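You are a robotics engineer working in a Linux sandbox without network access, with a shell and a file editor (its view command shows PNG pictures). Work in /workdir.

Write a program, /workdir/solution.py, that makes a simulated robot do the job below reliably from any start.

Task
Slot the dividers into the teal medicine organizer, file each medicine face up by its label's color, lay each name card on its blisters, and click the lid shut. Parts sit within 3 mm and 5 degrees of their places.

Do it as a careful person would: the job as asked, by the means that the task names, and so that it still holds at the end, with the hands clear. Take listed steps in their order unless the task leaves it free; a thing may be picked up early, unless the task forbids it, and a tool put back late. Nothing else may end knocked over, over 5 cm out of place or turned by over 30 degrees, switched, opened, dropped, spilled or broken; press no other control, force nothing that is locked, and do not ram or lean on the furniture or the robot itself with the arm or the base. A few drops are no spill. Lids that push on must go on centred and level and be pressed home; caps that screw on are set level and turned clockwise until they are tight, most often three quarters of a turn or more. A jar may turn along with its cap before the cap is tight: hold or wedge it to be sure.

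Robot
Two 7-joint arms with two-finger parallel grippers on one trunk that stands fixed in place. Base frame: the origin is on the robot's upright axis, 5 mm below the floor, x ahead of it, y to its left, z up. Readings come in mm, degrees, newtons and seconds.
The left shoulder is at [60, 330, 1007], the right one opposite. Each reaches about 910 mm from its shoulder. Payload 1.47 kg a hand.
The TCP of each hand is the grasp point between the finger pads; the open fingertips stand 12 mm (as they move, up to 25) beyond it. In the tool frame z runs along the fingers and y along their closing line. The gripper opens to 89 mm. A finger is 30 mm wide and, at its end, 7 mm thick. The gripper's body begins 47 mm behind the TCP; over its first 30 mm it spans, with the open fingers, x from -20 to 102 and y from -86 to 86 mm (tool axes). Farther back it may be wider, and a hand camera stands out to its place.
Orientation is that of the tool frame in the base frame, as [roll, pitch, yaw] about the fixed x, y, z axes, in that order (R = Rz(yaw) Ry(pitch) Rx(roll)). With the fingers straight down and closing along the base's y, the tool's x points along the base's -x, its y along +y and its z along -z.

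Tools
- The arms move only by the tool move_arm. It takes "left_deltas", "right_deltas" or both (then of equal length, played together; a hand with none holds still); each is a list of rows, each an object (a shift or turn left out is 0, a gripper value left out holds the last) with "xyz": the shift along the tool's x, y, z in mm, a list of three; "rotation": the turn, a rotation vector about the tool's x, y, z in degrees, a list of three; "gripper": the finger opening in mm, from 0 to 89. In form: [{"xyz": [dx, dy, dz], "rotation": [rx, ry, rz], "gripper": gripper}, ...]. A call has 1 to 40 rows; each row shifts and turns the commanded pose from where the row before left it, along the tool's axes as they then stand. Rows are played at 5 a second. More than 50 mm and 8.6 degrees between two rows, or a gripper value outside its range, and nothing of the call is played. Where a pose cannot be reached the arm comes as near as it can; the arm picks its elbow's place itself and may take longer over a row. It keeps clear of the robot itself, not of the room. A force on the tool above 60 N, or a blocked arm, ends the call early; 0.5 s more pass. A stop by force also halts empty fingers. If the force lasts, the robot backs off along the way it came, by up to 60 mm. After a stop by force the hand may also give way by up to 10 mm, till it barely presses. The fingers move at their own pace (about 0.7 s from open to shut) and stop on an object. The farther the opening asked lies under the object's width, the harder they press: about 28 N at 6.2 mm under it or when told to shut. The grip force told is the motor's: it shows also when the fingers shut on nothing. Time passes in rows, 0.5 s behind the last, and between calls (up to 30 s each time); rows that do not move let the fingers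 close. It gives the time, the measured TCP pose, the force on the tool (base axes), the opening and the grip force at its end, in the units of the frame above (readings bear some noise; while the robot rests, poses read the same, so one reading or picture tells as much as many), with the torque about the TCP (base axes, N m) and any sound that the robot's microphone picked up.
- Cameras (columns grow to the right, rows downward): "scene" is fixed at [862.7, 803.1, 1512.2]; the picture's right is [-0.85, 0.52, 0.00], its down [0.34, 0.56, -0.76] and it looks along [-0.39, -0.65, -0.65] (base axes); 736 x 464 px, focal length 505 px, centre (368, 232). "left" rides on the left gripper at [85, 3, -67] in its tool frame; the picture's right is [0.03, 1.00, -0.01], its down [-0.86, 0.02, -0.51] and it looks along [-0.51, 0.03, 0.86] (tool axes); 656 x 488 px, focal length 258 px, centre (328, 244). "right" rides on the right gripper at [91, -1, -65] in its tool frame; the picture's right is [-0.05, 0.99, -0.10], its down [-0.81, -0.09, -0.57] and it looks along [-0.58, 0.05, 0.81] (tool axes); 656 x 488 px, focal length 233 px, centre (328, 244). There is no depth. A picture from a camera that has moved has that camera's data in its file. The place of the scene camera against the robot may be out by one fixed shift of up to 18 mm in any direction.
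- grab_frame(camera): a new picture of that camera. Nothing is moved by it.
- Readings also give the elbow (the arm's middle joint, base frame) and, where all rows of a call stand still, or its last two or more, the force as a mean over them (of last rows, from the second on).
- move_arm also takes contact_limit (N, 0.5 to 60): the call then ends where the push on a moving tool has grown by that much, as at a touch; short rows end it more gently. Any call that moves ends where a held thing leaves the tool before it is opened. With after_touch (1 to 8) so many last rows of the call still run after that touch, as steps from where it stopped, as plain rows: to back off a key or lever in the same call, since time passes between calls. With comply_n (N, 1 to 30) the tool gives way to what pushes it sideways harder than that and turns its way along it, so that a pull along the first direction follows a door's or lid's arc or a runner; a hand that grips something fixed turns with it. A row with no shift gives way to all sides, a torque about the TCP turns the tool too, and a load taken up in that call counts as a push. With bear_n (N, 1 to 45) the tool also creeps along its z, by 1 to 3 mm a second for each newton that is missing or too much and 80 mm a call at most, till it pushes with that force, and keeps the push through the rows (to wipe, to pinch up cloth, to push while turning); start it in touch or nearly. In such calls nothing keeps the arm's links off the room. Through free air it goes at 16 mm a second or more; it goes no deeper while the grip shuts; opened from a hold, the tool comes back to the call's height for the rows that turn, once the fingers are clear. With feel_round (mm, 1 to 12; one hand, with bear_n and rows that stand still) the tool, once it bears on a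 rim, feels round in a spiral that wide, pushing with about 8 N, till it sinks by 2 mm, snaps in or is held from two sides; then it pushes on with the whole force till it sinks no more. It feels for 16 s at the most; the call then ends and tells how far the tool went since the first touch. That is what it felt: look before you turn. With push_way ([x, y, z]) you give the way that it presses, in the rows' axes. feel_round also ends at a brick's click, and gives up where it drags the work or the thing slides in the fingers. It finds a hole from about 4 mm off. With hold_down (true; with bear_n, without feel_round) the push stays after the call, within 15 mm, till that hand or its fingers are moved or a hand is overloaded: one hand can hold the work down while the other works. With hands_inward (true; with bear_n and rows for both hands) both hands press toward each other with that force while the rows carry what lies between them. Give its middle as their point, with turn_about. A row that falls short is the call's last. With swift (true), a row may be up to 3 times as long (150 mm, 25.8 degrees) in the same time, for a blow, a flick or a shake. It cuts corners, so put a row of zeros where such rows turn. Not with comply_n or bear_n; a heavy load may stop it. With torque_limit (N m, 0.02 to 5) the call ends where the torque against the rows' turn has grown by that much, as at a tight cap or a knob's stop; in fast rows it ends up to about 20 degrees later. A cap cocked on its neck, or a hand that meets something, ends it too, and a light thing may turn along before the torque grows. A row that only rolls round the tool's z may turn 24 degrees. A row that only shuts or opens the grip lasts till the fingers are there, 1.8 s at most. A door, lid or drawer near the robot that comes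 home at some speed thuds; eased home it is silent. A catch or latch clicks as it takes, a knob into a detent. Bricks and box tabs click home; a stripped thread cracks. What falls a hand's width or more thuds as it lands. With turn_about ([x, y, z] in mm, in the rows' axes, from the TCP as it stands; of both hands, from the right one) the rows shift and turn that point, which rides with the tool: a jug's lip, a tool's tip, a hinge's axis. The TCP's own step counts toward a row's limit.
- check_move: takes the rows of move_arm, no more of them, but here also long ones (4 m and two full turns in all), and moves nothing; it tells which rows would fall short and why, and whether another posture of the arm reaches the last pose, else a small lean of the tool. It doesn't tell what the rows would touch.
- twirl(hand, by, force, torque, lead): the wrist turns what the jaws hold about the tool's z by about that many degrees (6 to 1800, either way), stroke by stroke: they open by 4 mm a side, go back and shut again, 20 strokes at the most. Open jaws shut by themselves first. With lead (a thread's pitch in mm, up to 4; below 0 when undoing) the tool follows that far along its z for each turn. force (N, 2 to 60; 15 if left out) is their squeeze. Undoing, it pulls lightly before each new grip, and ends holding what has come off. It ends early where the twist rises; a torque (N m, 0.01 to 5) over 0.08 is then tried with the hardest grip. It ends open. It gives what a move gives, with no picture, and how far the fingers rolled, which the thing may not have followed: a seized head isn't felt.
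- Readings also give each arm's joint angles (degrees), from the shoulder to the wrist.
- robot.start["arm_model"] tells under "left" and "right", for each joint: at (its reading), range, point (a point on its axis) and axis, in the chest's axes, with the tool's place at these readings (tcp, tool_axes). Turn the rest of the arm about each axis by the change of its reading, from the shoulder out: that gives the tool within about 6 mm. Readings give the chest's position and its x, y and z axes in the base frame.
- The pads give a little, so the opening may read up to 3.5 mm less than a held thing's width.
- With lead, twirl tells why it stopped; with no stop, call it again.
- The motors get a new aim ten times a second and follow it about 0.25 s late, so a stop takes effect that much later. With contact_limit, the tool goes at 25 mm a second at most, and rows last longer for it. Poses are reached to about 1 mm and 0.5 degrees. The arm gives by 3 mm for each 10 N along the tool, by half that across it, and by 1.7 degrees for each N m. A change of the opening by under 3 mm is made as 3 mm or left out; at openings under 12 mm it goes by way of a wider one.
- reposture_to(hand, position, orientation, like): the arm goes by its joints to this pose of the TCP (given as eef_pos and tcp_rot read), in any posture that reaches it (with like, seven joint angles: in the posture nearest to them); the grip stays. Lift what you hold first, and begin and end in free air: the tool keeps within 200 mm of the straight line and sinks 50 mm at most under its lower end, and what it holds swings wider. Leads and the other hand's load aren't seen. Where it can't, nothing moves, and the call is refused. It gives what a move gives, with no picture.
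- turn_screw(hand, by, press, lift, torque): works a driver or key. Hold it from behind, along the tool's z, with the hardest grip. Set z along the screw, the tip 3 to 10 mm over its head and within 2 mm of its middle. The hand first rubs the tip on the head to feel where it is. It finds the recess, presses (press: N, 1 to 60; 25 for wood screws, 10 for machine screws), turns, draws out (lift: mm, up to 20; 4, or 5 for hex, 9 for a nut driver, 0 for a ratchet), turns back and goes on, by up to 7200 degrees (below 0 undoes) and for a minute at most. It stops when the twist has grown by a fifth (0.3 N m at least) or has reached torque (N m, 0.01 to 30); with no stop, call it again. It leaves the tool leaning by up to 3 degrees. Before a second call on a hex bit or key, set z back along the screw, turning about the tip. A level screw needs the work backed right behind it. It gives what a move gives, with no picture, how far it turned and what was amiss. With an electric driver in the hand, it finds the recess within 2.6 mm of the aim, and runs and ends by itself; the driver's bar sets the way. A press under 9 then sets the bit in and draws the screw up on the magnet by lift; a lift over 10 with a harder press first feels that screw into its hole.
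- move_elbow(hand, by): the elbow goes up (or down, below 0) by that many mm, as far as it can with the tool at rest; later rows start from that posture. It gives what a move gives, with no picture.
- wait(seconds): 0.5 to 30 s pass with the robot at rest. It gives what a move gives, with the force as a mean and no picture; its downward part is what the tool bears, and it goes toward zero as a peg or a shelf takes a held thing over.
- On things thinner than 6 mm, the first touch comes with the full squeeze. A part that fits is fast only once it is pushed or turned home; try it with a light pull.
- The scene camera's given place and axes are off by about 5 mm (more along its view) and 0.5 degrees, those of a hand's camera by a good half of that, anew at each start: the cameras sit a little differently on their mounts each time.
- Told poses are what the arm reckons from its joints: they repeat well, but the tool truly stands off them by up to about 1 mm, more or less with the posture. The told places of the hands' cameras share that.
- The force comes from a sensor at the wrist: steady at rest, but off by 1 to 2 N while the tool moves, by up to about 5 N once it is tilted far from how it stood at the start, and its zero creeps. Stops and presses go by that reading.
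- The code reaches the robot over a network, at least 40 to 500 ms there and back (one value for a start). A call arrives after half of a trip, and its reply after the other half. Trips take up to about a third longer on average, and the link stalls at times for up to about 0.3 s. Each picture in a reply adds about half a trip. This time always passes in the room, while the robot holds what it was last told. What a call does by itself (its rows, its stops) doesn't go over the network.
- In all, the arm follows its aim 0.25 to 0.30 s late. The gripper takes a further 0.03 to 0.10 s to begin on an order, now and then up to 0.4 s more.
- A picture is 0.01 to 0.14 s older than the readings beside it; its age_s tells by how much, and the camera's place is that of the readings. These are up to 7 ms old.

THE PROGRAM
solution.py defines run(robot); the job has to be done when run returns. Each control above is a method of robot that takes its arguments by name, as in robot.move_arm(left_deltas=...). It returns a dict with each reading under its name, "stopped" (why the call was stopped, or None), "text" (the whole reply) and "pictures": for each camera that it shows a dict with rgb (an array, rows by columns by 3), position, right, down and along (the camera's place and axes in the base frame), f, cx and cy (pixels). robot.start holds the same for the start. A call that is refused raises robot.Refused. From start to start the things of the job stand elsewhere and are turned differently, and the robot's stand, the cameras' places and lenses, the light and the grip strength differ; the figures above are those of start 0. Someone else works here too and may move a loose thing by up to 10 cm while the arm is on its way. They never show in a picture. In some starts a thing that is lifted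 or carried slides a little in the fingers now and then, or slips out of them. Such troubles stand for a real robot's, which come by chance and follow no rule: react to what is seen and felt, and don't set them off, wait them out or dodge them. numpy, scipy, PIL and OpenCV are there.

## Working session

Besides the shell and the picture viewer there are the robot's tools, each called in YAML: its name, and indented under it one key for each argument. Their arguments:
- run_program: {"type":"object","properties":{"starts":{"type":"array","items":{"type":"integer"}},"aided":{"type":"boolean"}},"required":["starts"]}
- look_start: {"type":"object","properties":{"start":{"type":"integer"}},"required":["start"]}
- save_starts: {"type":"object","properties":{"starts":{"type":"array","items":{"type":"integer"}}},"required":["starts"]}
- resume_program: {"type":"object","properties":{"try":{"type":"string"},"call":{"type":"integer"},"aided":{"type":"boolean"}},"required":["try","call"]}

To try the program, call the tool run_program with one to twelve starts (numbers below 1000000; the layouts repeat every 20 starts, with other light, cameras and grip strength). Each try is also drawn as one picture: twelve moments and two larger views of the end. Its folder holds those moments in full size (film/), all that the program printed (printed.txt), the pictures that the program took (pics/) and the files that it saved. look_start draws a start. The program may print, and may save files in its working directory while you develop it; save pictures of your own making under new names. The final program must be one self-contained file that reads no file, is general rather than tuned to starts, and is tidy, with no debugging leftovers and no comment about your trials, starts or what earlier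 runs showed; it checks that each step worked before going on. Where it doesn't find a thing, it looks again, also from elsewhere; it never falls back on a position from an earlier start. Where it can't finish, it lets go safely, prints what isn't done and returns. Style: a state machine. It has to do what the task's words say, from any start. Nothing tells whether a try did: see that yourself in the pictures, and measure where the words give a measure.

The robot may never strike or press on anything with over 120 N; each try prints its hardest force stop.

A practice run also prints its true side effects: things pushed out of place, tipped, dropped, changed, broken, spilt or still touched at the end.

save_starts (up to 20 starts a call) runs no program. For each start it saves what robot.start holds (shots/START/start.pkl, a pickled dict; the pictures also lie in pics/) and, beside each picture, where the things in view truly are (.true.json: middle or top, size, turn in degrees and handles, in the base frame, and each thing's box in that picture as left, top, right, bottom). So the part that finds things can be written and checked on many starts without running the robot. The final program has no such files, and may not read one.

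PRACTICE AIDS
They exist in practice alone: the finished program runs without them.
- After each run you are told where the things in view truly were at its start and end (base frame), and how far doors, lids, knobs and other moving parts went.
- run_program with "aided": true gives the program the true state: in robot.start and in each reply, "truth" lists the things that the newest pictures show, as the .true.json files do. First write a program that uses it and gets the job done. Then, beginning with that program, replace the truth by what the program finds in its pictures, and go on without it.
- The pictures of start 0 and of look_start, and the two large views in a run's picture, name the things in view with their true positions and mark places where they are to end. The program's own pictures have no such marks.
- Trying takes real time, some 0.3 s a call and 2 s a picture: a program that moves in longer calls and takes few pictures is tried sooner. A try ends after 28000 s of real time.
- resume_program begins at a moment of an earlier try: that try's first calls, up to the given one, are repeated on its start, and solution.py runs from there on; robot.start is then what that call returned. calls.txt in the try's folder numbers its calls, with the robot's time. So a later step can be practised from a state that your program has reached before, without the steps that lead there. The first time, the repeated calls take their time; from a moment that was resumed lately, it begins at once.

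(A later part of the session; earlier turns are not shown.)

```bash
cd /workdir && cat dev/src/d_planner.py dev/src/e_views.py
```

```text
# --------------------------------------------------------------------------
# Planning
# --------------------------------------------------------------------------

STANDOFF = 62.0     # how far before a thing or a seat the hand stops to look


@dataclass
class Plan:
    """How a thing is taken and set down. hold is the tool's pose in the thing's frame."""
    cost: float
    arm: Arm
    hold: np.ndarray
    opening: float
    pick_spin: float
    seat_spin: float

    def pick(self, pose):
        return pose @ turn("z", self.pick_spin) @ self.hold

    def place(self, seat):
        return seat @ turn("z", self.seat_spin) @ self.hold


def backed_off(tool, distance=STANDOFF):
    return tool @ shift(z=-distance)


def raised(tool, distance=STANDOFF):
    return shift(z=distance) @ tool


def release_opening(kind):
    return 14.0 if kind is DIVIDER else kind.size[1] + 3.5


def holds(kind):
    """Ways to hold a kind, leaning about the closing line, with their costs; cheapest first."""
    options = []
    offsets = (0,) if kind.round else (0, -9, 9)
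    for (rank, bite), lean, offset in itertools.product(enumerate(kind.bites),
                                                        range(-40, 41, 5), offsets):
        pivot = min(bite - 1, 10)
        hold = (shift(offset, 0, kind.size[2] / 2 - bite + pivot) @ turn("y", lean) @ DOWN
                @ shift(z=pivot - fingertip(kind.size[1])))
        options.append((5 * rank + abs(lean) / 5 + (lean / 15) ** 2 + abs(offset) / 2, hold))
    return sorted(options, key=lambda option: option[0])


def crowding(gap, ample):
    """The cost of passing something with so small a gap."""
    return np.inf if gap < 0.2 else 30 * max(0, 1 - gap / ample) ** 2


def exposure(arm, tool, scene):
    """The cost of a low camera beyond the work, where things are not measured."""
    camera = moved(inv(scene.box) @ tool, (110, 0, -60))
    beyond = camera[0] - max(HALF_DEPTH, moved(inv(scene.box), tool[:3, 3])[0] + 20)
    return max(0, beyond) / 20 * np.clip((150 - camera[2]) / 60, 0, 2)


def best_pick(arm, thing, hold, scene, obstacles, shunned):
    best = np.inf, 0, 0
    for angle in thing.kind.spins:
        tool = thing.pose @ turn("z", angle) @ hold
        way = np.array([backed_off(tool, d) for d in np.linspace(0, STANDOFF, 4)])
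        cost = max(arm.strain(way[0]), arm.strain(way[-1])) + exposure(arm, tool, scene)
        cost += sum(25 for other in shunned
                    if apart(tool, other) < 15 and norm(spin_of(inv(tool) @ other)) < 18)
        for rank, margin in enumerate((18, 12, 7)):
            if cost + rank < best[0]:
                opening = thing.kind.size[1] + margin
                gap = clearance(way[:, None] @ gripper_blocks(opening), obstacles)
                best = min(best, (cost + rank + crowding(gap, 7), angle, opening))
    return best


def best_place(arm, kind, seat, hold, obstacles):
    best = np.inf, 0
    gripper = gripper_blocks(release_opening(kind))
    for angle in kind.spins:
        tool = seat @ turn("z", angle) @ hold
        way = np.array([raised(tool, d) for d in np.linspace(0, STANDOFF, 4)])
        cost = max(arm.strain(way[0]), arm.strain(way[-1]))
        if kind is CARD and angle:
            cost += 6
        if cost < best[0]:
            best = min(best, (cost + crowding(clearance(way[:, None] @ gripper, obstacles), 5), angle))
    return best


def plan_transfer(arms, thing, seat, scene, shunned=()):
    """The best way for one hand to take a thing to a seat, or None."""
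    obstacles = scene.obstacles(but=thing)
    best = None
    for (cost, hold), arm in itertools.product(holds(thing.kind), arms):
        bound = best.cost if best else np.inf
        if cost >= bound:
            break
        place_cost, seat_spin = best_place(arm, thing.kind, seat, hold, obstacles)
        if cost + place_cost < bound:
            pick_cost, pick_spin, opening = best_pick(arm, thing, hold, scene, obstacles, shunned)
            cost += place_cost + pick_cost + norm(thing.pose[:3, 3] - arm.shoulder) / 100
            if cost < bound:
                best = Plan(cost, arm, hold, opening, pick_spin, seat_spin)
    return best


def plan_route(arm, target, movers, scene, obstacles):
    """Poses that take the hand to the target, round the lid and the last joint's dead zone."""
    ends = arm.stance, arm.stance_of(target)
    wanted = min(8, *(clearance(pose @ movers, obstacles) - 1 for pose in (arm.pose, target)))

    def detours(stance):
        outward = np.sign(moved(inv(scene.box), stance[:3])[1])
        for x, y, z in ((0, 0, 0), (0, 0, 30), (-60, 0, 0), (0, 60, 0), (-70, 60, 30),
                        (-130, 20, 0), (-30, 0, 120), (-200, 40, 20), (-60, 110, 60)):
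            yield np.array([*scene.box[:3, :3] @ (x, outward * y, z), 0, 0, 0])

    best = -np.inf, None
    for leave, arrive in sorted(itertools.product(*map(detours, ends)),
                                key=lambda pair: norm(pair[0]) + norm(pair[1])):
        corners = ends[0], ends[0] + leave, ends[1] + arrive, ends[1]
        path = []
        for a, b in zip(corners, corners[1:]):
            yaw = arm.azimuth(b) - arm.azimuth(a) + arm.side * (b[3] - a[3])
            count = int(np.ceil(max(norm(b[:3] - a[:3]) / 44, norm((yaw, *(b - a)[4:])) / 7.2)))
            path += [arm.pose_at(stance) for stance in np.linspace(a, b, count + 1)[1:]]
        path = path or [target]
        if all(160 < arm.posture(pose)[0] < arm.REACH + 2 for pose in path):
            gap = clearance(np.array(path)[:, None] @ movers, obstacles)
            if gap >= wanted:
                return path
            best = max(best, (gap, path), key=lambda option: option[0])
    if best[0] < 1:
        raise Setback(f"the {arm.name} hand finds no clear way")
    return best[1]


def plan_swing(arms, scene):
    """An arm and its poses for taking the lid's edge between the fingers and leading it down.

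    The poses are: over the edge, astride it, with the lid nearly upright, the same with
    the fingers narrowed to a loose cage, and from there along the lid's arc.
    """
    def pose(angle, opening, across, side, lean, slack=3.0):
        edge = moved(lid_frame(angle), (LID_LENGTH, across, 0))
        return (scene.box @ shift(*edge) @ turn("y", -lean) @ turn("z", -90 * side) @ DOWN
                @ shift(0, side * (slack - opening / 2), 17 - fingertip(opening)))

    best = np.inf, None, None
    upright = min(scene.lid, 104)
    for arm, across, side, lean in itertools.product(arms, (-85, -45, 45, 85), (-1, 1), range(0, 30, 5)):
        astride = pose(scene.lid, 80, across, side, lean, slack=13)
        poses = [backed_off(astride, 36), astride, pose(upright, 80, across, side, lean),
                 pose(upright, 24, across, side, lean)]
        poses += [pose(angle, 24, across, side, np.interp(angle, (15, 85), (35, lean)),
                       np.interp(angle, (60, 100), (18, 3)))
                  for angle in np.linspace(upright, 14, 16)[1:]]
        cost = max(map(arm.strain, poses)) + lean + abs(across) / 40 \
            + abs(arm.posture(astride)[1] - arm.stance[3]) / 90 + apart(arm.pose, astride) / 200
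        if cost < best[0]:
            best = cost, arm, poses
    if best[1] is None:
        raise Setback("the lid's edge is out of reach")
    return best[1:]


# --------------------------------------------------------------------------
# Pictures
# --------------------------------------------------------------------------

# The middle and half width of each colour's hue, and the saturations over which it sets in.
HUES = {"red": (-1, 16, 0.2, 0.55), "yellow": (50, 12, 0.3, 0.7), "green": (143, 27, 0.1, 0.3),
        "teal": (178, 30, 0.08, 0.25), "blue": (222, 20, 0.14, 0.36),
        "purple": (266, 28, 0.1, 0.35), "pink": (331, 22, 0.1, 0.32)}
ANY = "any"         # stands for a face that is just brighter or darker than what is round it


def ramp(values, zero, one):
    return np.clip((values - zero) / (one - zero), 0, 1)


def neutralizing(colours):
    """The gains that make some colours gray on the whole, the dark and the glaring left out."""
    total = colours[np.abs(colours.max(axis=1) - 165.0) < 75].sum(axis=0) + 1000.0
    return total.mean() / total


def disc(width):
    return cv2.getStructuringElement(cv2.MORPH_ELLIPSE, (width, width))


def sample(image, pixels):
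    """An image's values between its pixels."""
    rows = pixels.reshape(-1, pixels.shape[-2], 2).astype(np.float32)
    values = cv2.remap(image, rows, None, cv2.INTER_LINEAR, borderMode=cv2.BORDER_REPLICATE)
    return values.reshape(pixels.shape[:-1] + image.shape[2:])


def likeness(rgb, colour):
    """How much each pixel is of a colour, from 0 to 1; for ANY, how bright it is."""
    hue, saturation, value = cv2.split(cv2.cvtColor(rgb, cv2.COLOR_RGB2HSV))
    if colour == ANY:
        return ramp(value, 40, 240)
    if colour == "black":
        return ramp(value, 115, 35)
    if colour == "white":
        return ramp(saturation, 0.36, 0.1) * ramp(value, 40, 140)
    if colour == "white line":
        whiteness = rgb.min(axis=2)
        ridge = cv2.morphologyEx(whiteness, cv2.MORPH_TOPHAT, disc(9))
        return ramp(ridge / (whiteness + 30), 0.02, 0.25) ** 0.7 * likeness(rgb, "white")
    if colour == "teal line":
        coolness = np.log((rgb[..., 1] + rgb[..., 2] + 40) / (2 * rgb[..., 0] + 40))
        return ramp(cv2.morphologyEx(coolness, cv2.MORPH_TOPHAT, disc(15)), 0.03, 0.2)
    middle, half_width, pale, full = HUES[colour]
    return (ramp(np.abs(wrap(hue - middle)), half_width + 5, half_width - 5)
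            * ramp(saturation, pale, full) * ramp(saturation * value, 8, 20))


class View:
    """A hand camera's picture, with the hand as it stood."""

    def __init__(self, eye, picture):
        self.eye, self.rgb = eye, picture["rgb"].astype(np.float32)
        self.focal, self.centre = picture["f"], np.array([picture["cx"], picture["cy"]]) - 0.5
        self.tool, self.opening = camera_pose(picture) @ inv(eye.told_mount), eye.arm.opening
        self.screens = [*self.tool @ swollen(gripper_blocks(self.opening)[:10], 2)]
        self.tints = {}

    @property
    def camera(self):
        return self.tool @ self.eye.mount

    def project(self, points):
        seen = moved(inv(self.camera), points)
        return seen[..., :2] / np.maximum(seen[..., 2:], 1) * self.focal + self.centre

    def lift(self, pixels, height):
        """Where the rays through pixels meet a level plane."""
        camera, slopes = self.camera, (np.asarray(pixels) - self.centre) / self.focal
        rays = slopes @ camera[:3, :2].T + camera[:3, 2]
        return camera[:3, 3] + rays * (height - camera[2, 3]) / np.minimum(rays[..., 2:], -0.05)

    def behind(self, screens):
        """The same view, with more blocks that hide things."""
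        view = copy.copy(self)
        view.screens = [*self.screens, *screens]
        return view

    def shows(self, points):
        """Which points are in the picture, and behind neither the gripper nor a screen."""
        framed = (np.abs(self.project(points) - self.centre) < self.centre - 4).all(axis=-1)
        inverse = inv(np.reshape(self.screens, (-1, 4, 4)))
        start = (inverse @ self.camera[:, 3])[:, :3, None]
        way = inverse[:, :3, :3] @ (points - self.camera[:3, 3]).T + 1e-9
        crossings = (-1 - start) / way, (1 - start) / way
        enter, leave = np.minimum(*crossings).max(axis=1), np.maximum(*crossings).min(axis=1)
        return framed & ~((0 < enter) & (enter < np.minimum(leave, 0.98))).any(axis=0)

    def tint(self, colour):
        if colour not in self.tints:
            rgb = cv2.GaussianBlur(self.rgb, (0, 0), 0.7) * np.float32(self.eye.gains)
            self.tints[colour] = np.float32(likeness(rgb, colour))
        return self.tints[colour]


def camera_pose(picture):
    pose = shift(*picture["position"])
    axes = np.transpose([picture["right"], picture["down"], picture["along"]])
    pose[:3, :3] = Rotation.from_matrix(axes).as_matrix()
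    return pose


class Patch:
    """A prism of one colour, hanging from the middle of its top face; flat if it has no depth."""

    def __init__(self, colour, frame, size, round=False, spacing=2.5, sides=range(4)):
        self.colour, self.frame, self.size = colour, frame, (*size, 0)[:3]
        if round:
            angles = np.linspace(0, 2 * np.pi, int(np.pi * size[0] / spacing), endpoint=False)
            self.normals = np.stack([np.cos(angles), np.sin(angles), 0 * angles], axis=1)
            self.points = self.normals * size[0] / 2
        else:
            rim = [(turn("z", 90 * side)[:3, :3], size[side % 2] / 2, along)
                   for side in sides for along in spread(size[1 - side % 2], spacing)]
            self.normals = np.array([axes[:, 0] for axes, _, _ in rim])
            self.points = np.array([axes @ (out, along, 0) for axes, out, along in rim])

    def excess(self, inside, outside):
        return np.abs(inside - outside) if self.colour == ANY else inside - outside

    def outline(self, eye):
        """Points of its silhouette as seen from eye, with the ways out of it and along it."""
        eye = moved(inv(self.frame), eye)
        facing = ((eye - self.points) * self.normals).sum(axis=1) > 0
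        points = self.points - np.outer(facing, (0, 0, self.size[2]))
        axes, count = self.frame[:3, :3].T, len(points) * (eye[2] > 0.2 * norm(eye))
        return np.array([moved(self.frame, points), self.normals @ axes,
                         np.cross((0, 0, 1), self.normals) @ axes])[:, :count]


def spread(length, spacing):
    """Places at about that spacing along a stretch that lies evenly about zero."""
    count = max(1, round(length / spacing))
    return ((np.arange(count) + 0.5) / count - 0.5) * length


@dataclass
class Model:
    """What a thing looks like: its patches, and the blocks of its own that may hide them."""
    patches: list
    blocks: tuple = ()

    def outlines(self, view, pose):
        """Each patch, with as much of its outline as the view shows."""
        eye = moved(inv(pose), view.camera[:3, 3])
        view = view.behind([pose @ part for part in self.blocks])
        for patch in self.patches:
            outline = patch.outline(eye)
            outline = outline[:, view.shows(moved(pose, outline[0]))]
            if outline.size:
                yield patch, outline


@dataclass
class Edges:
    """Points of a model, and the edges that were found for them in a view."""
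    view: View
    points: np.ndarray
    pixels: np.ndarray
    normals: np.ndarray
    weights: np.ndarray

    def misses(self, pose):
        return ((self.view.project(moved(pose, self.points)) - self.pixels) * self.normals).sum(1)


def find_edges(view, model, pose, reach):
    """Looks across a model's outline, reach pixels each way, for where its colour ends."""
    found = [(np.zeros((0, 3)), np.zeros((0, 2)), np.zeros((0, 2)), np.zeros(0))]
    steps = np.arange(-reach - 2, reach + 2.1, 0.5)
    for patch, (points, outward, along) in model.outlines(view, pose):
        pixels, beyond, ahead = view.project(moved(pose, [points, points + outward, points + along]))
        normals = unit(ahead - pixels) @ ((0, 1), (-1, 0))
        normals *= np.sign(((beyond - pixels) * normals).sum(axis=1, keepdims=True))
        lines = pixels[:, None] + steps[:, None] * normals[:, None]
        tint, rgb = sample(view.tint(patch.colour), lines), sample(view.rgb, lines)
        drop = np.clip(2 * patch.excess(tint[:, :-8], tint[:, 8:]), 0, 1)
        slope = norm(rgb[:, 3:-5] - rgb[:, 5:-3], axis=-1)
        rating = drop * np.sqrt(slope) * (1 - 0.6 * np.abs(steps[4:-4]) / reach)
        peaks = slope[:, 1:-1] >= np.maximum(slope[:, :-2], slope[:, 2:])
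        rows, best = np.arange(len(points)), (rating[:, 1:-1] * peaks).argmax(axis=1)
        before, peak, after = (slope[rows, best + i] for i in range(3))
        offsets = steps[best + 5] + 0.25 * np.clip(
            (after - before) / (2 * peak - before - after + 1e-6), -1, 1)
        found.append((points, pixels + offsets[:, None] * normals, normals,
                      drop[rows, best + 1] * peaks[rows, best]))
    return Edges(view, *map(np.concatenate, zip(*found)))


def contrast(views, model, pose, margin, offsets=((0, 0, 0),)):
    """For offsets from a pose: how much more colour lies inside the outline than outside."""
    total, count = np.zeros(len(offsets)), 10
    for view in views:
        for patch, (points, outward, _) in model.outlines(view, pose):
            inside, outside = (
                sample(view.tint(patch.colour),
                       view.project(moved(pose, points + way * outward) + np.array(offsets)[:, None]))
                for way in (-min(margin, min(patch.size[:2]) / 2), margin))
            total += patch.excess(inside, outside).sum(axis=1)
            count += len(points)
    return total / count


def search(views, model, guesses, span, step):
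    """The pose with the best contrast on a grid about any of the guesses."""
    grid = np.arange(-span, span + 0.1, step)
    offsets = np.array([(x, y, 0) for x in grid for y in grid])
    ratings = np.array([contrast(views, model, guess, max(step, 2.5), offsets)
                        for guess in guesses])
    guess, offset = np.unravel_index(ratings.argmax(), ratings.shape)
    return shift(*offsets[offset]) @ guesses[guess]


def softened(misses, reach):
    """Misses in pixels, such that their squares grow ever more slowly beyond a part of reach."""
    return np.sign(misses) * np.sqrt(np.log1p((4 * misses / reach) ** 2))


@dataclass
class Fit:
    pose: np.ndarray
    share: float    # of the visible outline that lies on edges
    count: int      # of such outline points


def refine(views, model, pose, rise=0.0, reaches=(8, 4, 2.5)):
    """Fits a level model to the views' edges, its height free by about rise."""
    def posed(change):
        return pose @ level(*change * (1, 1, rise, 1))

    change = np.zeros(4)
    for reach in reaches:
        edges = [find_edges(view, model, posed(change), reach) for view in views]
        change = least_squares(
            lambda change: np.concatenate(
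                [change * (0.05, 0.05, 3, 0.05)]
                + [e.weights * softened(e.misses(posed(change)), reach) for e in edges]),
            change, max_nfev=12).x
    hits = np.concatenate([(e.weights > 0.3) & (np.abs(e.misses(posed(change))) < 1.5) for e in edges])
    return Fit(posed(change), hits.sum() / max(len(hits), 1), hits.sum())


class Eye:
    """A hand's camera, with its place on the hand and its white balance."""

    def __init__(self, robot, arm):
        self.robot, self.arm = robot, arm
        picture = robot.start["pictures"][arm.name]
        self.mount = self.told_mount = inv(arm.pose) @ camera_pose(picture)
        self.gains = neutralizing(picture["rgb"].reshape(-1, 3)) ** 0.65
        self.first = View(self, picture)

    def look(self):
        return View(self, self.robot.grab_frame(camera=self.arm.name)["pictures"][self.arm.name])

    def find_mount(self, views):
        """Corrects the camera's place by where the views show the wide open fingers."""
        view = copy.copy(views[0])
        view.rgb, view.screens, view.tints = np.max([v.rgb for v in views], axis=0), [], {}
        fit = refine([view], finger_model(view.opening), view.tool, rise=30, reaches=(16, 10, 5, 2.5))
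        if fit.share > 0.8:
            self.mount = inv(fit.pose) @ view.camera
        return fit.share > 0.8

    def balance(self, view, box):
        """Takes the black and white parts of the floor labels for neutral."""
        points = moved(box, [(x + 13.5 + a, y + b, FLOOR) for x in ROWS for y in COLUMNS
                             for a in spread(27, 1.5) for b in spread(54, 1.5)])
        points = points[view.behind(box @ swollen(ORGANIZER, 3)).shows(points)]
        self.gains, view.tints = neutralizing(sample(view.rgb, view.project(points))), {}
```

```bash
cd /workdir && cat dev/src/f_finding.py
```

```text
# --------------------------------------------------------------------------
# What things look like, and finding them
# --------------------------------------------------------------------------

SIGHT = 450.0       # beyond this from the camera the small things are too small to tell


def finger_model(opening):
    """The edges of the open fingers that the hand's own camera sees against the room."""
    model = []
    for side in (-1, 1):
        front = shift(15, side * (opening / 2 + 5), 3.5) @ turn("y", 90)
        pad = shift(-1.2, side * opening / 2, -2) @ turn("z", -90 * side) @ turn("y", 90)
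        model += [Patch("black", front, (15, 5), spacing=0.8, sides=(2, 2 - side)),
                  Patch("black", pad, (26, 26), spacing=2, sides=(2, 2 + side))]
    return Model(model)


def organizer_model(scene):
    """The outline but for the hinge's side, and the labels; with the lid down, the outline."""
    if scene.lid < 60:
        return Model([Patch("teal", shift(z=RIM + 3), (154, 234, RIM + 1))])
    model = [Patch("teal", shift(z=RIM), (2 * HALF_DEPTH, 2 * HALF_WIDTH, RIM),
                   spacing=5, sides=(1, 2, 3))]
    model += [Patch("white", shift(x + 13.5, y, FLOOR), (33, 60), spacing=5)
              for x in ROWS for y in COLUMNS]
    for colour, (x, y) in scene.labels.items():
        model += [Patch(colour, shift(x - 11.5, y, FLOOR), (17, 60), spacing=5),
                  Patch(colour, shift(x + 35, y, 29.8) @ turn("y", -90), (16, 60), spacing=5)]
    return Model(model, scene.contents())


def lid_model():
    rims = (80, -116.5, (140, 2)), (80, 116.5, (140, 2)), (154, 0, (2, 220))
    return Model([Patch("teal line", shift(x, y, -2) @ turn("x", face), size, spacing=6)
                  for x, y, size in rims for face in (0, 180)])


def thing_model(kind, colour):
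    top = shift(z=kind.size[2] / 2)
    if kind is BUNDLE:
        return Model([Patch(colour, turn("z", 1.5) @ shift(x, y, 7.7), (9, 9), round=True)
                      for x in (-16, 0, 16) for y in (-8, 8)])
    if kind is DIVIDER:
        faces = [(top, 69, (0, 2))] + [
            (turn("z", side) @ shift(34.5, 0, 2.5) @ turn("y", 90), 31, (0,)) for side in (0, 180)]
        return Model([Patch("white line", frame, (length, 2), spacing=spacing, sides=sides)
                      for frame, length, ends in faces
                      for spacing, sides in ((2.5, (1, 3)), (0.5, ends))])
    if kind is CARD:
        return Model([Patch(colour, top, kind.size[:2])])
    size = np.subtract(kind.size, 1.8 * kind.round)
    return Model([Patch(colour, top, size, kind.round), Patch(ANY, top, size[:2], kind.round)])


def blobs(mask, gap):
    """The pixels of a mask's areas, largest first; gaps of some pixels don't part them."""
    groups = cv2.connectedComponents(cv2.dilate(np.uint8(mask), disc(gap)))[1] * mask
    sizes = np.bincount(groups.ravel())[1:]
    return [np.argwhere(groups == i + 1)[:, ::-1] for i in np.argsort(-sizes)[:12] if sizes[i] > 60]


def strokes(view):
    """The ends of the thin white lines in a picture."""
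    mask = np.uint8(view.tint("white line") > 0.4)
    lines = cv2.HoughLinesP(mask, 1, np.pi / 180, 25, minLineLength=25, maxLineGap=2)
    return [] if lines is None else list(lines.reshape(-1, 2, 2))


def footprint(view, pixels, height):
    """The level pose, length and width of the rectangle round pixels that lie at a height."""
    (x, y), (a, b), angle = cv2.minAreaRect(np.float32(view.lift(pixels, height)[:, :2]))
    return level(x, y, height, angle + 90 * (a < b)), max(a, b), min(a, b)


def find_organizer(view):
    """The organizer's pose from one picture; its size there tells how far below it stands."""
    model, best = organizer_model(Scene()), Fit(None, 0, 0)
    teal = binary_fill_holes(binary_closing(view.tint("teal") > 0.5, disc(5)))
    for pixels in blobs(binary_opening(teal, disc(11)), 1)[:2]:
        drop = 100 * 245 / footprint(view, pixels, view.camera[2, 3] - 100)[1]
        for side in (-90, 90):
            guesses = [footprint(view, pixels, view.camera[2, 3] - drop * scale)[0]
                       @ level(0, 0, -RIM / 2, side + angle)
                       for scale in (0.84, 0.92, 1, 1.08) for angle in (-7, 0, 7)]
            pose = search([view], model, guesses, 30, 6)
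            fit = refine([view], model, pose, rise=60, reaches=(10, 7, 4, 2.5))
            if fit.share > 0.6 and fit.count > max(best.count, 120):
                best = fit
    return best


def fit_organizer(views, scene, rise=2.0):
    """The organizer's pose, looked for ever farther from where it was."""
    model = organizer_model(scene)
    fits = []
    for span, step, angles in ((9, 3, (0,)), (30, 5, (-6, 0, 6)), (120, 6, range(-30, 31, 6))):
        pose = search(views, model, [scene.box @ turn("z", a) for a in angles], span, step)
        fits.append(refine(views, model, pose, rise))
        if fits[-1].share > 0.75 and fits[-1].count > 100:
            break
    return max(fits, key=lambda fit: fit.share * fit.count)


def lid_angle(views, box):
    angles, model = np.arange(80, 150, 1.0), lid_model()
    ratings = [contrast(views, model, box @ lid_frame(angle), 4)[0] for angle in angles]
    return angles[np.convolve(ratings, (1, 2, 1), "same").argmax()]


def read_labels(view, box):
    """Each colour's compartment, by the floor labels; None if one of them is not plain."""
    cells = list(itertools.product(ROWS, COLUMNS))
    bands = moved(box, [[(x - 7 + a, y + b, FLOOR) for a in spread(5, 1) for b in spread(40, 2)]
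                        for x, y in cells])
    match = np.array([sample(view.tint(colour), view.project(bands)).mean(axis=1)
                      for colour in MEDICINES])
    colours, places = linear_sum_assignment(-match)
    if match[colours, places].min() > 0.4:
        return {colour: cells[place] for colour, place in zip(MEDICINES, places)}
    return None


def fit_thing(views, kind, colour, guesses, span=8, sweep=12):
    """The best fit for a thing within span mm and sweep degrees of any of the guesses."""
    model = thing_model(kind, colour)
    step, angle = (1.5, 2.5) if kind is DIVIDER else (2.5, 7.5)
    angles = [0] if kind.round else spread(2 * sweep + angle, angle)
    guesses = [guess @ turn("z", angle) for guess in guesses for angle in angles]
    return refine(views, model, search(views, model, guesses, span, step), reaches=(6, 4, 2.5))


def sightings(view, kind, colour, height):
    """Poses at which one picture seems to show a thing whose middle is at a height."""
    guesses = []
    for pixels in strokes(view) if kind is DIVIDER else blobs(view.tint(colour) > 0.5, 11):
        pose, length, width = footprint(view, pixels, height + kind.size[2] / 2 * (kind is DIVIDER))
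        pose[2, 3] = height
        if (0.55 < length / kind.size[0] < 3 and width > 0.4 * kind.size[1] - 1
                and apart(pose, view.camera) < SIGHT
                and not any(apart(pose, other) < 6 for other in guesses)):
            guesses.append(pose)
            span = max(10, abs(length - kind.size[0]) / 2)
            fit = fit_thing([view], kind, colour, [pose], span, 3 if kind is DIVIDER else 90)
            if fit.share > 0.4:
                yield fit.pose


def settle(views, kind, colour, pose, scene):
    """Fits a thing with its height free, and sets it on the rest that this height tells."""
    model = thing_model(kind, colour)
    fit = refine(views, model, pose, rise=15, reaches=(6, 4, 2.5))
    rests = (FLOOR,) if scene.contains(fit.pose) else kind.rests
    gap = min((scene.counter + rest + kind.size[2] / 2 - fit.pose[2, 3] for rest in rests), key=abs)
    if abs(gap) < 3.5:
        fit = refine(views, model, shift(z=gap) @ fit.pose, reaches=(4, 2.5))
    plain = fit.share > (0.7 if kind is DIVIDER else 0.42) and fit.count > 50
    walls = scene.box @ np.array([*ORGANIZER, HINGE @ block((-4, 4), (-115, 115), (-4, 4))])
    return fit if plain and clearance(fit.pose @ kind.core, walls) > -3 else None


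def find_things(views, kind, colour, scene):
    """Where the views agree on things of that kind and colour, the plainest first."""
    found = []
    for view in views:
        for pose in sightings(view, kind, colour, scene.counter + kind.rests[0] + kind.size[2] / 2):
            near = [other for other in views if apart(pose, other.camera) < SIGHT + 50]
            fit = settle(near, kind, colour, pose, scene)
            if fit and fit.count > 90:
                rating = contrast(near, thing_model(kind, colour), fit.pose, 2.5)[0] * fit.share
                found.append((rating, fit.pose))
    things = []
    for rating, pose in sorted(found, key=lambda option: -option[0]):
        if rating > 0.14 and all(apart(pose, thing.pose) > 18 for thing in things):
            things.append(Thing(kind, colour, pose))
    return things
```

```bash
cd /workdir && cat dev/src/h_job.py; cat dev/logged.py dev/truth.py
```

```text
# --------------------------------------------------------------------------
# The job, as a state machine
# --------------------------------------------------------------------------

class State(enum.Enum):
    """Each value names the method of Job that does the step and gives the next state."""
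    LOCATE = "locate"
    SURVEY = "survey"
    SEARCH = "search"
    CHOOSE = "choose"
    APPROACH = "approach"
    GRASP = "grasp"
    CARRY = "carry"
    PLACE = "place"
    CHECK = "check"
    SWING_LID = "swing_lid"
    LATCH = "latch"
    LET_GO = "let_go"
    RETIRE = "retire"
    END = "end"


# Rounds of looking: x, and y to the arm's side, in the organizer's frame; distance; twist.
TOURS = (((20, 0, 150, 45), (0, 220, 190, 45), (50, 320, 190, 100)),
         ((0, 30, 150, 80), (-30, 200, 170, 110), (90, 240, 200, 60)),
         ((-20, -20, 150, 110), (-90, 150, 190, 40), (0, 400, 230, 60)))

# Where a divider is tried about its slot, along it and across it.
NUDGES = (0, 0), (0, 0), (2.5, 0), (-2.5, 0), (0, 1.5), (0, -1.5), (5, 0), (-5, 0)


class Job:
    MAX_TRIES = 5       # for one errand, or for the lid
    MAX_SETBACKS = 25

    def __init__(self, robot):
        self.robot = robot
        self.arms = [Arm(robot, "left"), Arm(robot, "right")]
        self.eyes = {arm: Eye(robot, arm) for arm in self.arms}
        self.scene = Scene()
        self.errand = self.thing = self.plan = None
        self.holding = self.latched = False
        self.setbacks = self.tours = self.lid_tries = self.misses = 0
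        self.shunned = []

    def run(self):
        state = State.LOCATE
        while state is not State.END:
            try:
                state = getattr(self, state.value)()
            except (Setback, self.robot.Refused) as setback:
                print(f"{state.value}: {setback}")
                self.setbacks += 1
                given_up = self.setbacks > self.MAX_SETBACKS + 1
                state = (State.END if state is State.RETIRE
                         else State.RETIRE if given_up else State.LET_GO)
        undone = [str(e) for e in self.scene.errands if not e.done] + ["lid"] * (not self.latched)
        if not self.scene.errands:
            print("Nothing is done: the organizer and its labels were not made out.")
        else:
            print("Not done: " + ", ".join(undone) if undone else "The organizer is filled and shut.")

    # ---- moving and looking

    def move(self, path, opening=None, **options):
        """Tells whether a touch ended the move; any other stop is a setback."""
        stopped = self.arm.follow(path, opening, **options)
        if stopped and "left the tool" in stopped:
            self.holding = False
            raise Setback(f"the {self.errand} slipped out of the fingers")
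        if stopped and "contact_limit" not in options:
            raise Setback(stopped)
        return bool(stopped)

    def travel(self, target, opening=None):
        """Takes the working hand through free air to the target."""
        arm = self.arm
        movers = [*gripper_blocks(arm.opening)]
        if opening is not None:
            movers += [*gripper_blocks(opening)]
        if self.holding:
            movers.append(inv(self.plan.hold) @ self.thing.kind.block)
        obstacles = self.scene.obstacles(but=self.thing if self.holding else None)
        path = plan_route(arm, target, np.array(movers), self.scene, obstacles)
        self.move(path, opening, rest=1)
        if apart(arm.pose, target) > 10:
            raise Setback(f"the {arm.name} hand fell short")

    def park(self, arm):
        target = arm.pose_at(np.array([*arm.shoulder[:2] + (240, 210 * arm.side),
                                       self.scene.counter + 260, np.clip(arm.stance[3], 60, 300), 0, 0]))
        if apart(arm.pose, target) > 30:
            self.arm = arm
            self.travel(target)

    def use(self, arm):
        for other in self.arms:
            if other is not arm:
                self.park(other)
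        self.arm = arm

    def look(self):
        view = self.eyes[self.arm].look()
        if self.holding:
            return view.behind([view.tool @ inv(self.plan.hold) @ swollen(self.thing.kind.block, 2)])
        return view

    def track_organizer(self, view):
        """Takes the organizer's pose from a view, if that shows it plainly."""
        fit = fit_organizer([view], self.scene)
        plain = fit.share > 0.5 and fit.count > 80
        if plain:
            self.scene.box = fit.pose
        return plain

    def aside(self, tool, frame):
        """A clear pose near a tool's pose from which a second picture tells more."""
        obstacles, gripper = self.scene.obstacles(), gripper_blocks(60)
        offsets = [(x, y, 25) for x in (45, 0) for y in (-50, 50)] + [(0, 0, 50)]
        poses = [shift(*frame[:3, :3] @ offset) @ tool for offset in offsets]
        return min(poses, key=lambda pose: (
            self.arm.strain(pose) + crowding(clearance(pose @ gripper, obstacles), 15)
            - apart(pose, tool) / 5 + apart(pose, self.arm.pose) / 100))

    def vantage(self, arm, point, distance, twist):
        """A pose whose fingers point at the point, leaning no more than the reach asks for."""
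        obstacles, gripper = self.scene.obstacles(), gripper_blocks(89)
        axis = turn("z", arm.azimuth(point) - 90)[:2, 0]
        for lean, extra in itertools.product(range(0, 50, 5), (0, 40, 80)):
            pose = backed_off(arm.pose_at(np.array([*point, twist, *axis * lean])), distance + extra)
            if arm.strain(pose) < 4 and clearance(pose @ gripper, obstacles) > 15:
                return pose
        return None

    def tour(self, arm):
        """Pictures of the organizer and of the counter on an arm's side of it."""
        self.use(arm)
        views = []
        for x, y, distance, twist in TOURS[self.tours // 2 % len(TOURS)]:
            pose = self.vantage(arm, moved(self.scene.box, (x, y * arm.side, 0)), distance, twist)
            if pose is not None:
                self.travel(pose, 89)
                views.append(self.look())
                if len(views) == 1:
                    self.track_organizer(views[0])
        self.tours += 1
        if not views:
            raise Setback(f"the {arm.name} hand cannot get over the work")
        return views

    def take_stock(self, views):
        """Notes the lid's angle, and where the things are that are not yet in their places."""
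        scene = self.scene
        scene.lid = lid_angle(views, scene.box)
        views = [view.behind(scene.box @ ORGANIZER) for view in views]
        scene.things = []
        wanted = [(e.kind, e.colour) for e in scene.errands if not e.done]
        for kind, colour in dict.fromkeys(wanted):
            filed = [e for e in scene.errands if e.done and e.kind is kind]
            loose = [thing for thing in find_things(views, kind, colour, scene)
                     if all(scene.offset(thing.pose, e)[0] > 10 for e in filed)]
            scene.things += loose[:wanted.count((kind, colour))]

    def accept(self, thing, errand):
        """Ticks an errand off if the thing sits in its place."""
        distance, angle = self.scene.offset(thing.pose, errand)
        if (thing.kind, thing.colour) == (errand.kind, errand.colour) and distance < 2.7 and angle < 4.5:
            errand.done = True
            self.scene.things.remove(thing)
        return errand.done

    # ---- states

    def locate(self):
        """Finds the organizer roughly, moving the hands only at their height."""
        views = [eye.first for eye in self.eyes.values()]
        stations = itertools.product(((330, -150), (380, 60), (260, -250)), self.arms)
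        while (fit := max(map(find_organizer, views), key=lambda fit: fit.count)).pose is None:
            (ahead, outward), self.arm = next(stations, ((0, 0), self.arm))
            if not ahead:
                return State.RETIRE
            stance, arm = self.arm.stance, self.arm
            station = np.array([*arm.shoulder[:2] + (ahead, outward * arm.side), *stance[2:]])
            arm.follow([arm.pose_at(s) for s in np.linspace(stance, station, 8)[1:]], rest=1)
            views = [self.look()]
            arm.follow([arm.pose_at(s) for s in np.linspace(station, stance, 8)[1:]])
        self.scene.box = fit.pose
        return State.SURVEY

    def survey(self):
        """Tunes both cameras, reads the labels and finds the things."""
        scene, views = self.scene, []
        for arm, eye in self.eyes.items():
            own = self.tour(arm)
            if not eye.find_mount(own):
                raise Setback(f"the {arm.name} camera does not make out its fingers")
            box = find_organizer(own[0]).pose
            if box is None:
                raise Setback(f"the {arm.name} camera does not make out the organizer")
            eye.balance(own[0], box)
            scene.box, scene.labels = box, read_labels(own[0], box) or scene.labels
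            self.track_organizer(own[0])
            views += own
        if not scene.labels:
            raise Setback("the labels cannot be read")
        scene.errands = list_errands(scene.labels)
        self.take_stock(views)
        return State.CHOOSE

    def search(self):
        arms = sorted(self.arms, key=lambda arm: arm is not self.arm)
        self.take_stock([view for arm in arms for view in self.tour(arm)])
        return State.CHOOSE

    def choose(self):
        scene = self.scene
        for errand in scene.errands:
            any(errand.done or self.accept(thing, errand) for thing in list(scene.things))
        filed = [e.colour for e in scene.errands if e.done]
        waiting = [e for e in scene.errands if not e.done and e.tries < self.MAX_TRIES
                   and (e.kind is not CARD or e.colour in filed)]
        if not waiting:
            return State.SWING_LID
        waiting = [e for e in waiting if e.stage == waiting[0].stage]
        options = []
        for errand in waiting[:1] if waiting[0].kind is DIVIDER else waiting:
            things = [t for t in scene.things if (t.kind, t.colour) == (errand.kind, errand.colour)]
            quarters = (0, 90) if errand.kind is CARTON else (0,)
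            for thing, quarter in itertools.product(things, quarters):
                seat = errand.seat @ turn("z", quarter)
                plan = plan_transfer(self.arms, thing, scene.box @ seat, scene, self.shunned)
                if plan:
                    options.append((plan, errand, thing, seat))
        if not options:
            print(f"choose: no {waiting[0]} is seen where a hand can take it")
            waiting[0].tries += 1
            return State.SEARCH
        self.plan, self.errand, self.thing, self.errand.seat = min(
            options, key=lambda o: o[0].cost + 20 * (o[0].arm is not self.arm))
        self.errand.tries += 1
        return State.APPROACH

    def approach(self):
        """Measures the thing from beside its standoff and from there."""
        plan, thing, scene = self.plan, self.thing, self.scene
        self.use(plan.arm)
        expected, views = thing.pose, []
        standoff = backed_off(plan.pick(expected))
        for pose in self.aside(standoff, expected @ turn("z", plan.pick_spin)), standoff:
            self.travel(pose, plan.opening)
            views.append(self.look().behind(scene.box @ scene.contents()))
        rough = fit_thing(views, thing.kind, thing.colour, [expected])
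        fit = settle(views, thing.kind, thing.colour, rough.pose, scene)
        if not fit or refine(views[1:], thing_model(thing.kind, thing.colour), fit.pose).share < 0.25:
            print(f"approach: the {self.errand} is not where it was")
            return State.SEARCH
        thing.pose = fit.pose
        if self.accept(thing, self.errand) or apart(fit.pose, expected) > 7:
            return State.CHOOSE
        return State.GRASP

    def grasp(self):
        arm, plan, kind = self.arm, self.plan, self.thing.kind
        tool = plan.pick(self.thing.pose)
        if arm.follow([backed_off(tool, STANDOFF - 15), tool], step=5, contact_limit=4):
            self.shunned.append(tool)
            raise Setback(f"the hand met something on its way to the {self.errand}")
        width = kind.size[1]
        if kind.gentle:
            for opening in np.arange(width - 0.55, width - 2.5, -0.2):
                arm.grip(opening + 4, opening)
                if arm.squeeze >= kind.gentle:
                    break
        else:
            arm.grip(max(0, width - 2))
        if arm.squeeze < 1 or abs(arm.opening - width) > (1.2 if kind is DIVIDER else 3):
            raise Setback(f"the fingers missed the {self.errand}")
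        plan.hold = plan.hold @ shift(*(inv(tool) @ arm.pose)[:3, 3] * (1, 0, 1))
        self.holding, self.misses = True, 0
        self.move([backed_off(arm.pose, distance) for distance in (5, 15, STANDOFF)], step=25)
        return State.CARRY

    def carry(self):
        tool = self.plan.place(self.scene.box @ self.errand.seat)
        self.travel(raised(tool))
        if not self.track_organizer(self.look()):
            self.travel(raised(tool, 2 * STANDOFF))
            if not self.track_organizer(self.look()):
                raise Setback("the organizer is not where it was")
        if apart(raised(self.plan.place(self.scene.box @ self.errand.seat)), self.arm.pose) < 7:
            return State.PLACE
        return self.try_again()

    def try_again(self):
        self.misses += 1
        if self.misses >= (len(NUDGES) if self.thing.kind is DIVIDER else 4):
            raise Setback(f"the {self.errand} does not go down to its seat")
        return State.CARRY

    def place(self):
        arm, scene, kind = self.arm, self.scene, self.thing.kind
        nudge = shift(*NUDGES[self.misses * (kind is DIVIDER)])
        tool = self.plan.place(scene.box @ self.errand.seat @ nudge)
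        self.move([raised(tool, 50)], step=10)
        self.move([raised(tool, 45), tool], step=5, contact_limit=7 if kind is DIVIDER else 4)
        fit = refine([self.look()], organizer_model(scene), scene.box)
        if arm.pose[2, 3] - tool[2, 3] > 10 or fit.share < 0.3 or apart(fit.pose, scene.box) > 5:
            self.move([raised(arm.pose, tool[2, 3] + STANDOFF - arm.pose[2, 3])], step=10)
            return self.try_again()
        self.release()
        return State.CHECK

    def release(self):
        self.arm.grip(release_opening(self.thing.kind))
        self.holding = False
        self.move([raised(self.arm.pose, height) for height in (4, 12, 26, STANDOFF)], rest=1)

    def check(self):
        scene, thing, view = self.scene, self.thing, self.look()
        self.track_organizer(view)
        fit = fit_thing([view.behind(scene.box @ scene.contents())], thing.kind, thing.colour,
                        [scene.box @ self.errand.seat], span=5, sweep=5)
        if fit.share < 0.4:
            print(f"check: the {self.errand} is not seen in its place")
            return State.SEARCH
        thing.pose = fit.pose
        if not self.accept(thing, self.errand):
            print(f"check: the {self.errand} is off its place")
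        return State.CHOOSE

    def let_go(self):
        """Puts a held thing back where it was taken, and lifts the hand clear."""
        arm, scene = self.arm, self.scene
        if self.holding:
            tool = self.plan.pick(self.thing.pose)
            try:
                self.travel(backed_off(tool))
                self.move([tool], step=5, contact_limit=4)
            finally:
                self.release()
        elif arm.pose[2, 3] < scene.counter + 130:
            arm.follow([backed_off(arm.pose, 3), backed_off(arm.pose)],
                       min(89, arm.opening + 4), step=10)
        if self.setbacks > self.MAX_SETBACKS or self.lid_tries >= self.MAX_TRIES:
            return State.RETIRE
        return State.SEARCH if scene.errands else State.SURVEY

    def swing_lid(self):
        """Takes the lid's edge loosely between the fingers and leads it down."""
        scene = self.scene
        self.lid_tries += 1
        arm, poses = plan_swing(self.arms, scene)
        self.use(arm)
        self.travel(poses[0], 80)
        self.track_organizer(self.look())
        arm, poses = plan_swing([arm], scene)
        self.travel(poses[0])
        for path, opening in ((poses[1:3], 80), (poses[3:4], 24), (poses[4:], 24)):
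            if self.move(path, opening, step=5, contact_limit=6):
                raise Setback("the lid does not swing freely")
        self.move([backed_off(arm.pose, 45)], step=6)
        scene.lid = 3
        return State.LATCH

    def latch(self):
        """Presses on the lid over its catch, harder each time, until it stays down."""
        scene, arm = self.scene, self.arm
        twist = np.clip(arm.stance[3], 40, 320)

        def over_catch(height):
            point = moved(scene.box, (-64, 0, RIM + 2 + fingertip(0) + height))
            return arm.pose_at(np.array([*point, twist, 0, 0]))

        def gape():
            self.move([over_catch(20)], step=10)
            self.move([over_catch(-5)], step=2, contact_limit=3)
            return arm.pose[2, 3] - over_catch(0)[2, 3]

        self.travel(over_catch(80), 0)
        self.track_organizer(self.look())
        gape()
        for force in (18, 30, 45, 55):
            self.move([over_catch(-20)], step=1, contact_limit=force)
            if "click" in arm.reply["text"]:
                break
        self.latched = abs(gape()) < 3
        self.move([over_catch(100)], rest=1)
        return State.RETIRE

    def retire(self):
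        for arm in self.arms:
            self.park(arm)
        return State.END


def run(robot):
    Job(robot).run()
import pickle, builtins, copy, traceback, time as _time
class Logged:
    def __init__(s,r):
        s.r=r; s.start=r.start; s.Refused=r.Refused; s.f=open('log.txt','w'); s.n=0; s.pics=[]; s.job=None; s.state=''
    def w(s,*a): builtins.print(*a,file=s.f,flush=True)
    def move_arm(s,**k):
        s.n+=1; l=s.r.move_arm(**k); h='left' if 'left_deltas' in k else 'right'; rows=k[h+'_deltas']
        f=lambda v:' '.join('%.1f'%x for x in v)
        s.w('%3d %5.1f %s n%-2d'%(s.n,l['time_s'],h[0],len(rows)),f(l[h+'_eef_pos']),'|',f(l[h+'_tcp_rot']),'| F',f(l[h+'_force']),'| g',f([r['gripper'] for r in rows if 'gripper' in r]),'o',l[h+'_opening'],l[h+'_gripper_force'],'el %.0f j2 %.0f j3 %.0f tw %.0f'%(l[h+'_elbow'][2],l[h+'_joint angles'][1],l[h+'_joint angles'][2],l[h+'_joint angles'][6]+180),' '.join('%s=%s'%(a[:4],b) for a,b in k.items() if 'deltas' not in a),'STOP '+l['stopped'][11:].replace('the force on the tool changed by as much as was asked','force').replace('the commanded pose is now the measured one','')[:90] if l['stopped'] else '')
        for ln in l['text'].split('\n'):
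            if not ln.startswith(('time_s','left_','right_','chest','truth','stopped in')) and 'joints allow' not in ln: s.w('      TEXT',ln[:200])
        return l
    def __getattr__(s,name):
        def call(**k):
            s.n+=1; l=getattr(s.r,name)(**k); s.w('%3d'%s.n,name,str(k)[:80],l.get('stopped')); return l
        return call
    def grab_frame(s,camera):
        s.n+=1; l=s.r.grab_frame(camera=camera); j=s.job
        s.pics.append(dict(n=s.n,cam=camera,state=s.state,truth=l.get('truth'),opening=j.arm.opening if j.arm else 89,tool=j.arm.pose if j.arm else None,holding=j.holding,hold=j.plan.hold if j.plan else None,
            errand=j.scene.errands.index(j.errand) if j.errand else None,thing=j.thing.pose if j.thing else None,box=j.scene.box,lid=j.scene.lid,
            things=[(t.kind.name,t.colour,t.pose) for t in j.scene.things],errands=[(e.kind.name,e.colour,e.seat,e.done) for e in j.scene.errands]))
        s.w('%3d pic'%s.n,camera); return l
def run(robot):
    global print
    L=Logged(robot); job=L.job=Job(L)
    def print(*a): L.w('PRINT',*a); builtins.print(L.n,' '.join(map(str,a))[:90] if 'Trace' not in str(a) and 'File' not in str(a) else a[0])
    for st in State:
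        if hasattr(job,st.value):
            def wrapped(f=getattr(job,st.value),name=st.value):
                L.state=name; t=_time.process_time()
                if name!='choose': L.w('--',name,job.errand if name=='approach' else '', 'cost %.0f lean %.0f'%(job.plan.cost,np.degrees(np.arcsin(job.plan.hold[0,2]))) if name=='approach' else '')
                return f()
            setattr(job,st.value,wrapped)
    for a in job.arms:
        def follow(path,*x,a=a,f=a.follow,**k):
            r=f(path,*x,**k); L.w('      err',np.round((inv(path[-1])@a.pose)[:3,3],1),np.round(spin_of(inv(path[-1])@a.pose),1)); return r
        a.follow=follow
    global fit_organizer,settle,fit_thing
    def fo(views,scene,f=fit_organizer):
        r=f(views,scene); B=true_box(L.pics[-1]['truth'] or [])
        L.w('      BOX %.2f %d'%(r.share,r.count),'moved %.1f'%apart(r.pose,scene.box),*([] if B is None else ['E',np.round((inv(B)@r.pose)[:3,3],1),round(heading(inv(B)@r.pose),1)])); return r
    def rep(tag,r,kind,colour):
        T=[t for t in true_things(L.pics[-1]['truth'] or []) if t.kind is kind and t.colour==colour]
        if r is None: return L.w('     ',tag,kind.name,None)
        E=inv(min(T,key=lambda t:apart(t.pose,r.pose)).pose)@r.pose if T else None
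        L.w('     ',tag,kind.name,'%.2f %d'%(r.share,r.count),'off %.1f %.1f'%job.scene.offset(r.pose,job.errand),*([] if E is None else ['E',np.round(E[:3,3],1),round(wrap(heading(E),180),1)*(not kind.round)]))
    def se(views,kind,colour,*a,f=settle):
        r=f(views,kind,colour,*a)
        if L.state=='approach': rep('FIT',r,kind,colour)
        return r
    def ft(views,kind,colour,*a,f=fit_thing,**k):
        r=f(views,kind,colour,*a,**k)
        if L.state=='check': rep('CHK',r,kind,colour)
        return r
    fit_organizer,settle,fit_thing=fo,se,ft
    try: job.run()
    except Exception: print(traceback.format_exc()[-600:])
    finally:
        pickle.dump(dict(pics=L.pics,start={k:v for k,v in robot.start.items() if k!='pictures'}),open('log.pkl','wb'))
NAMES={'white divider':(DIVIDER,'white'),'cold and cough carton':(CARTON,'red'),'antacid tub':(TUB,'purple'),'lip gel pot':(POT,'yellow'),
 'blue blister bundle':(BUNDLE,'blue'),'green blister bundle':(BUNDLE,'green'),'pink blister bundle':(BUNDLE,'pink'),
 'cramp relief card':(CARD,'blue'),'gas relief card':(CARD,'green'),'allergy relief card':(CARD,'pink')}
TRUE_CELLS={'pink':(0,0),'green':(0,1),'blue':(0,2),'yellow':(1,0),'purple':(1,1),'red':(1,2)}
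def true_box(truth):
    for t in truth:
        if t['name']=='teal medicine organizer': return level(*t['centre'][:2],(t['centre'][2]+sum(t['foot_top_z']))/3-21,t['yaw']+90)@shift(.5)
def true_things(truth):
    out=[]
    for t in truth:
        if t['name'] in NAMES:
            k,c=NAMES[t['name']]
            th=Thing(k,c,level(*t['centre'][:2],(t['centre'][2]+sum(t['foot_top_z']))/3,0 if k.round else t['yaw']+(90 if k is DIVIDER else 0))); th.tilt=t['tilt']; out.append(th)
    return out
def true_errands():
    E=[Errand(DIVIDER,'white',shift(x,y,FLOOR+18),0) for x in ROWS[::-1] for y in SLOTS[::-1]]
    for c,k in MEDICINES.items():
        r,col=TRUE_CELLS[c]; E.append(Errand(k,c,level(ROWS[r],COLUMNS[col],FLOOR+k.size[2]/2,-90),1))
    for c,k in MEDICINES.items():
        r,col=TRUE_CELLS[c]
        if k is BUNDLE: E.append(Errand(CARD,c,level(ROWS[r],COLUMNS[col],FLOOR+21.2+.75,-90),2))
    return E
```

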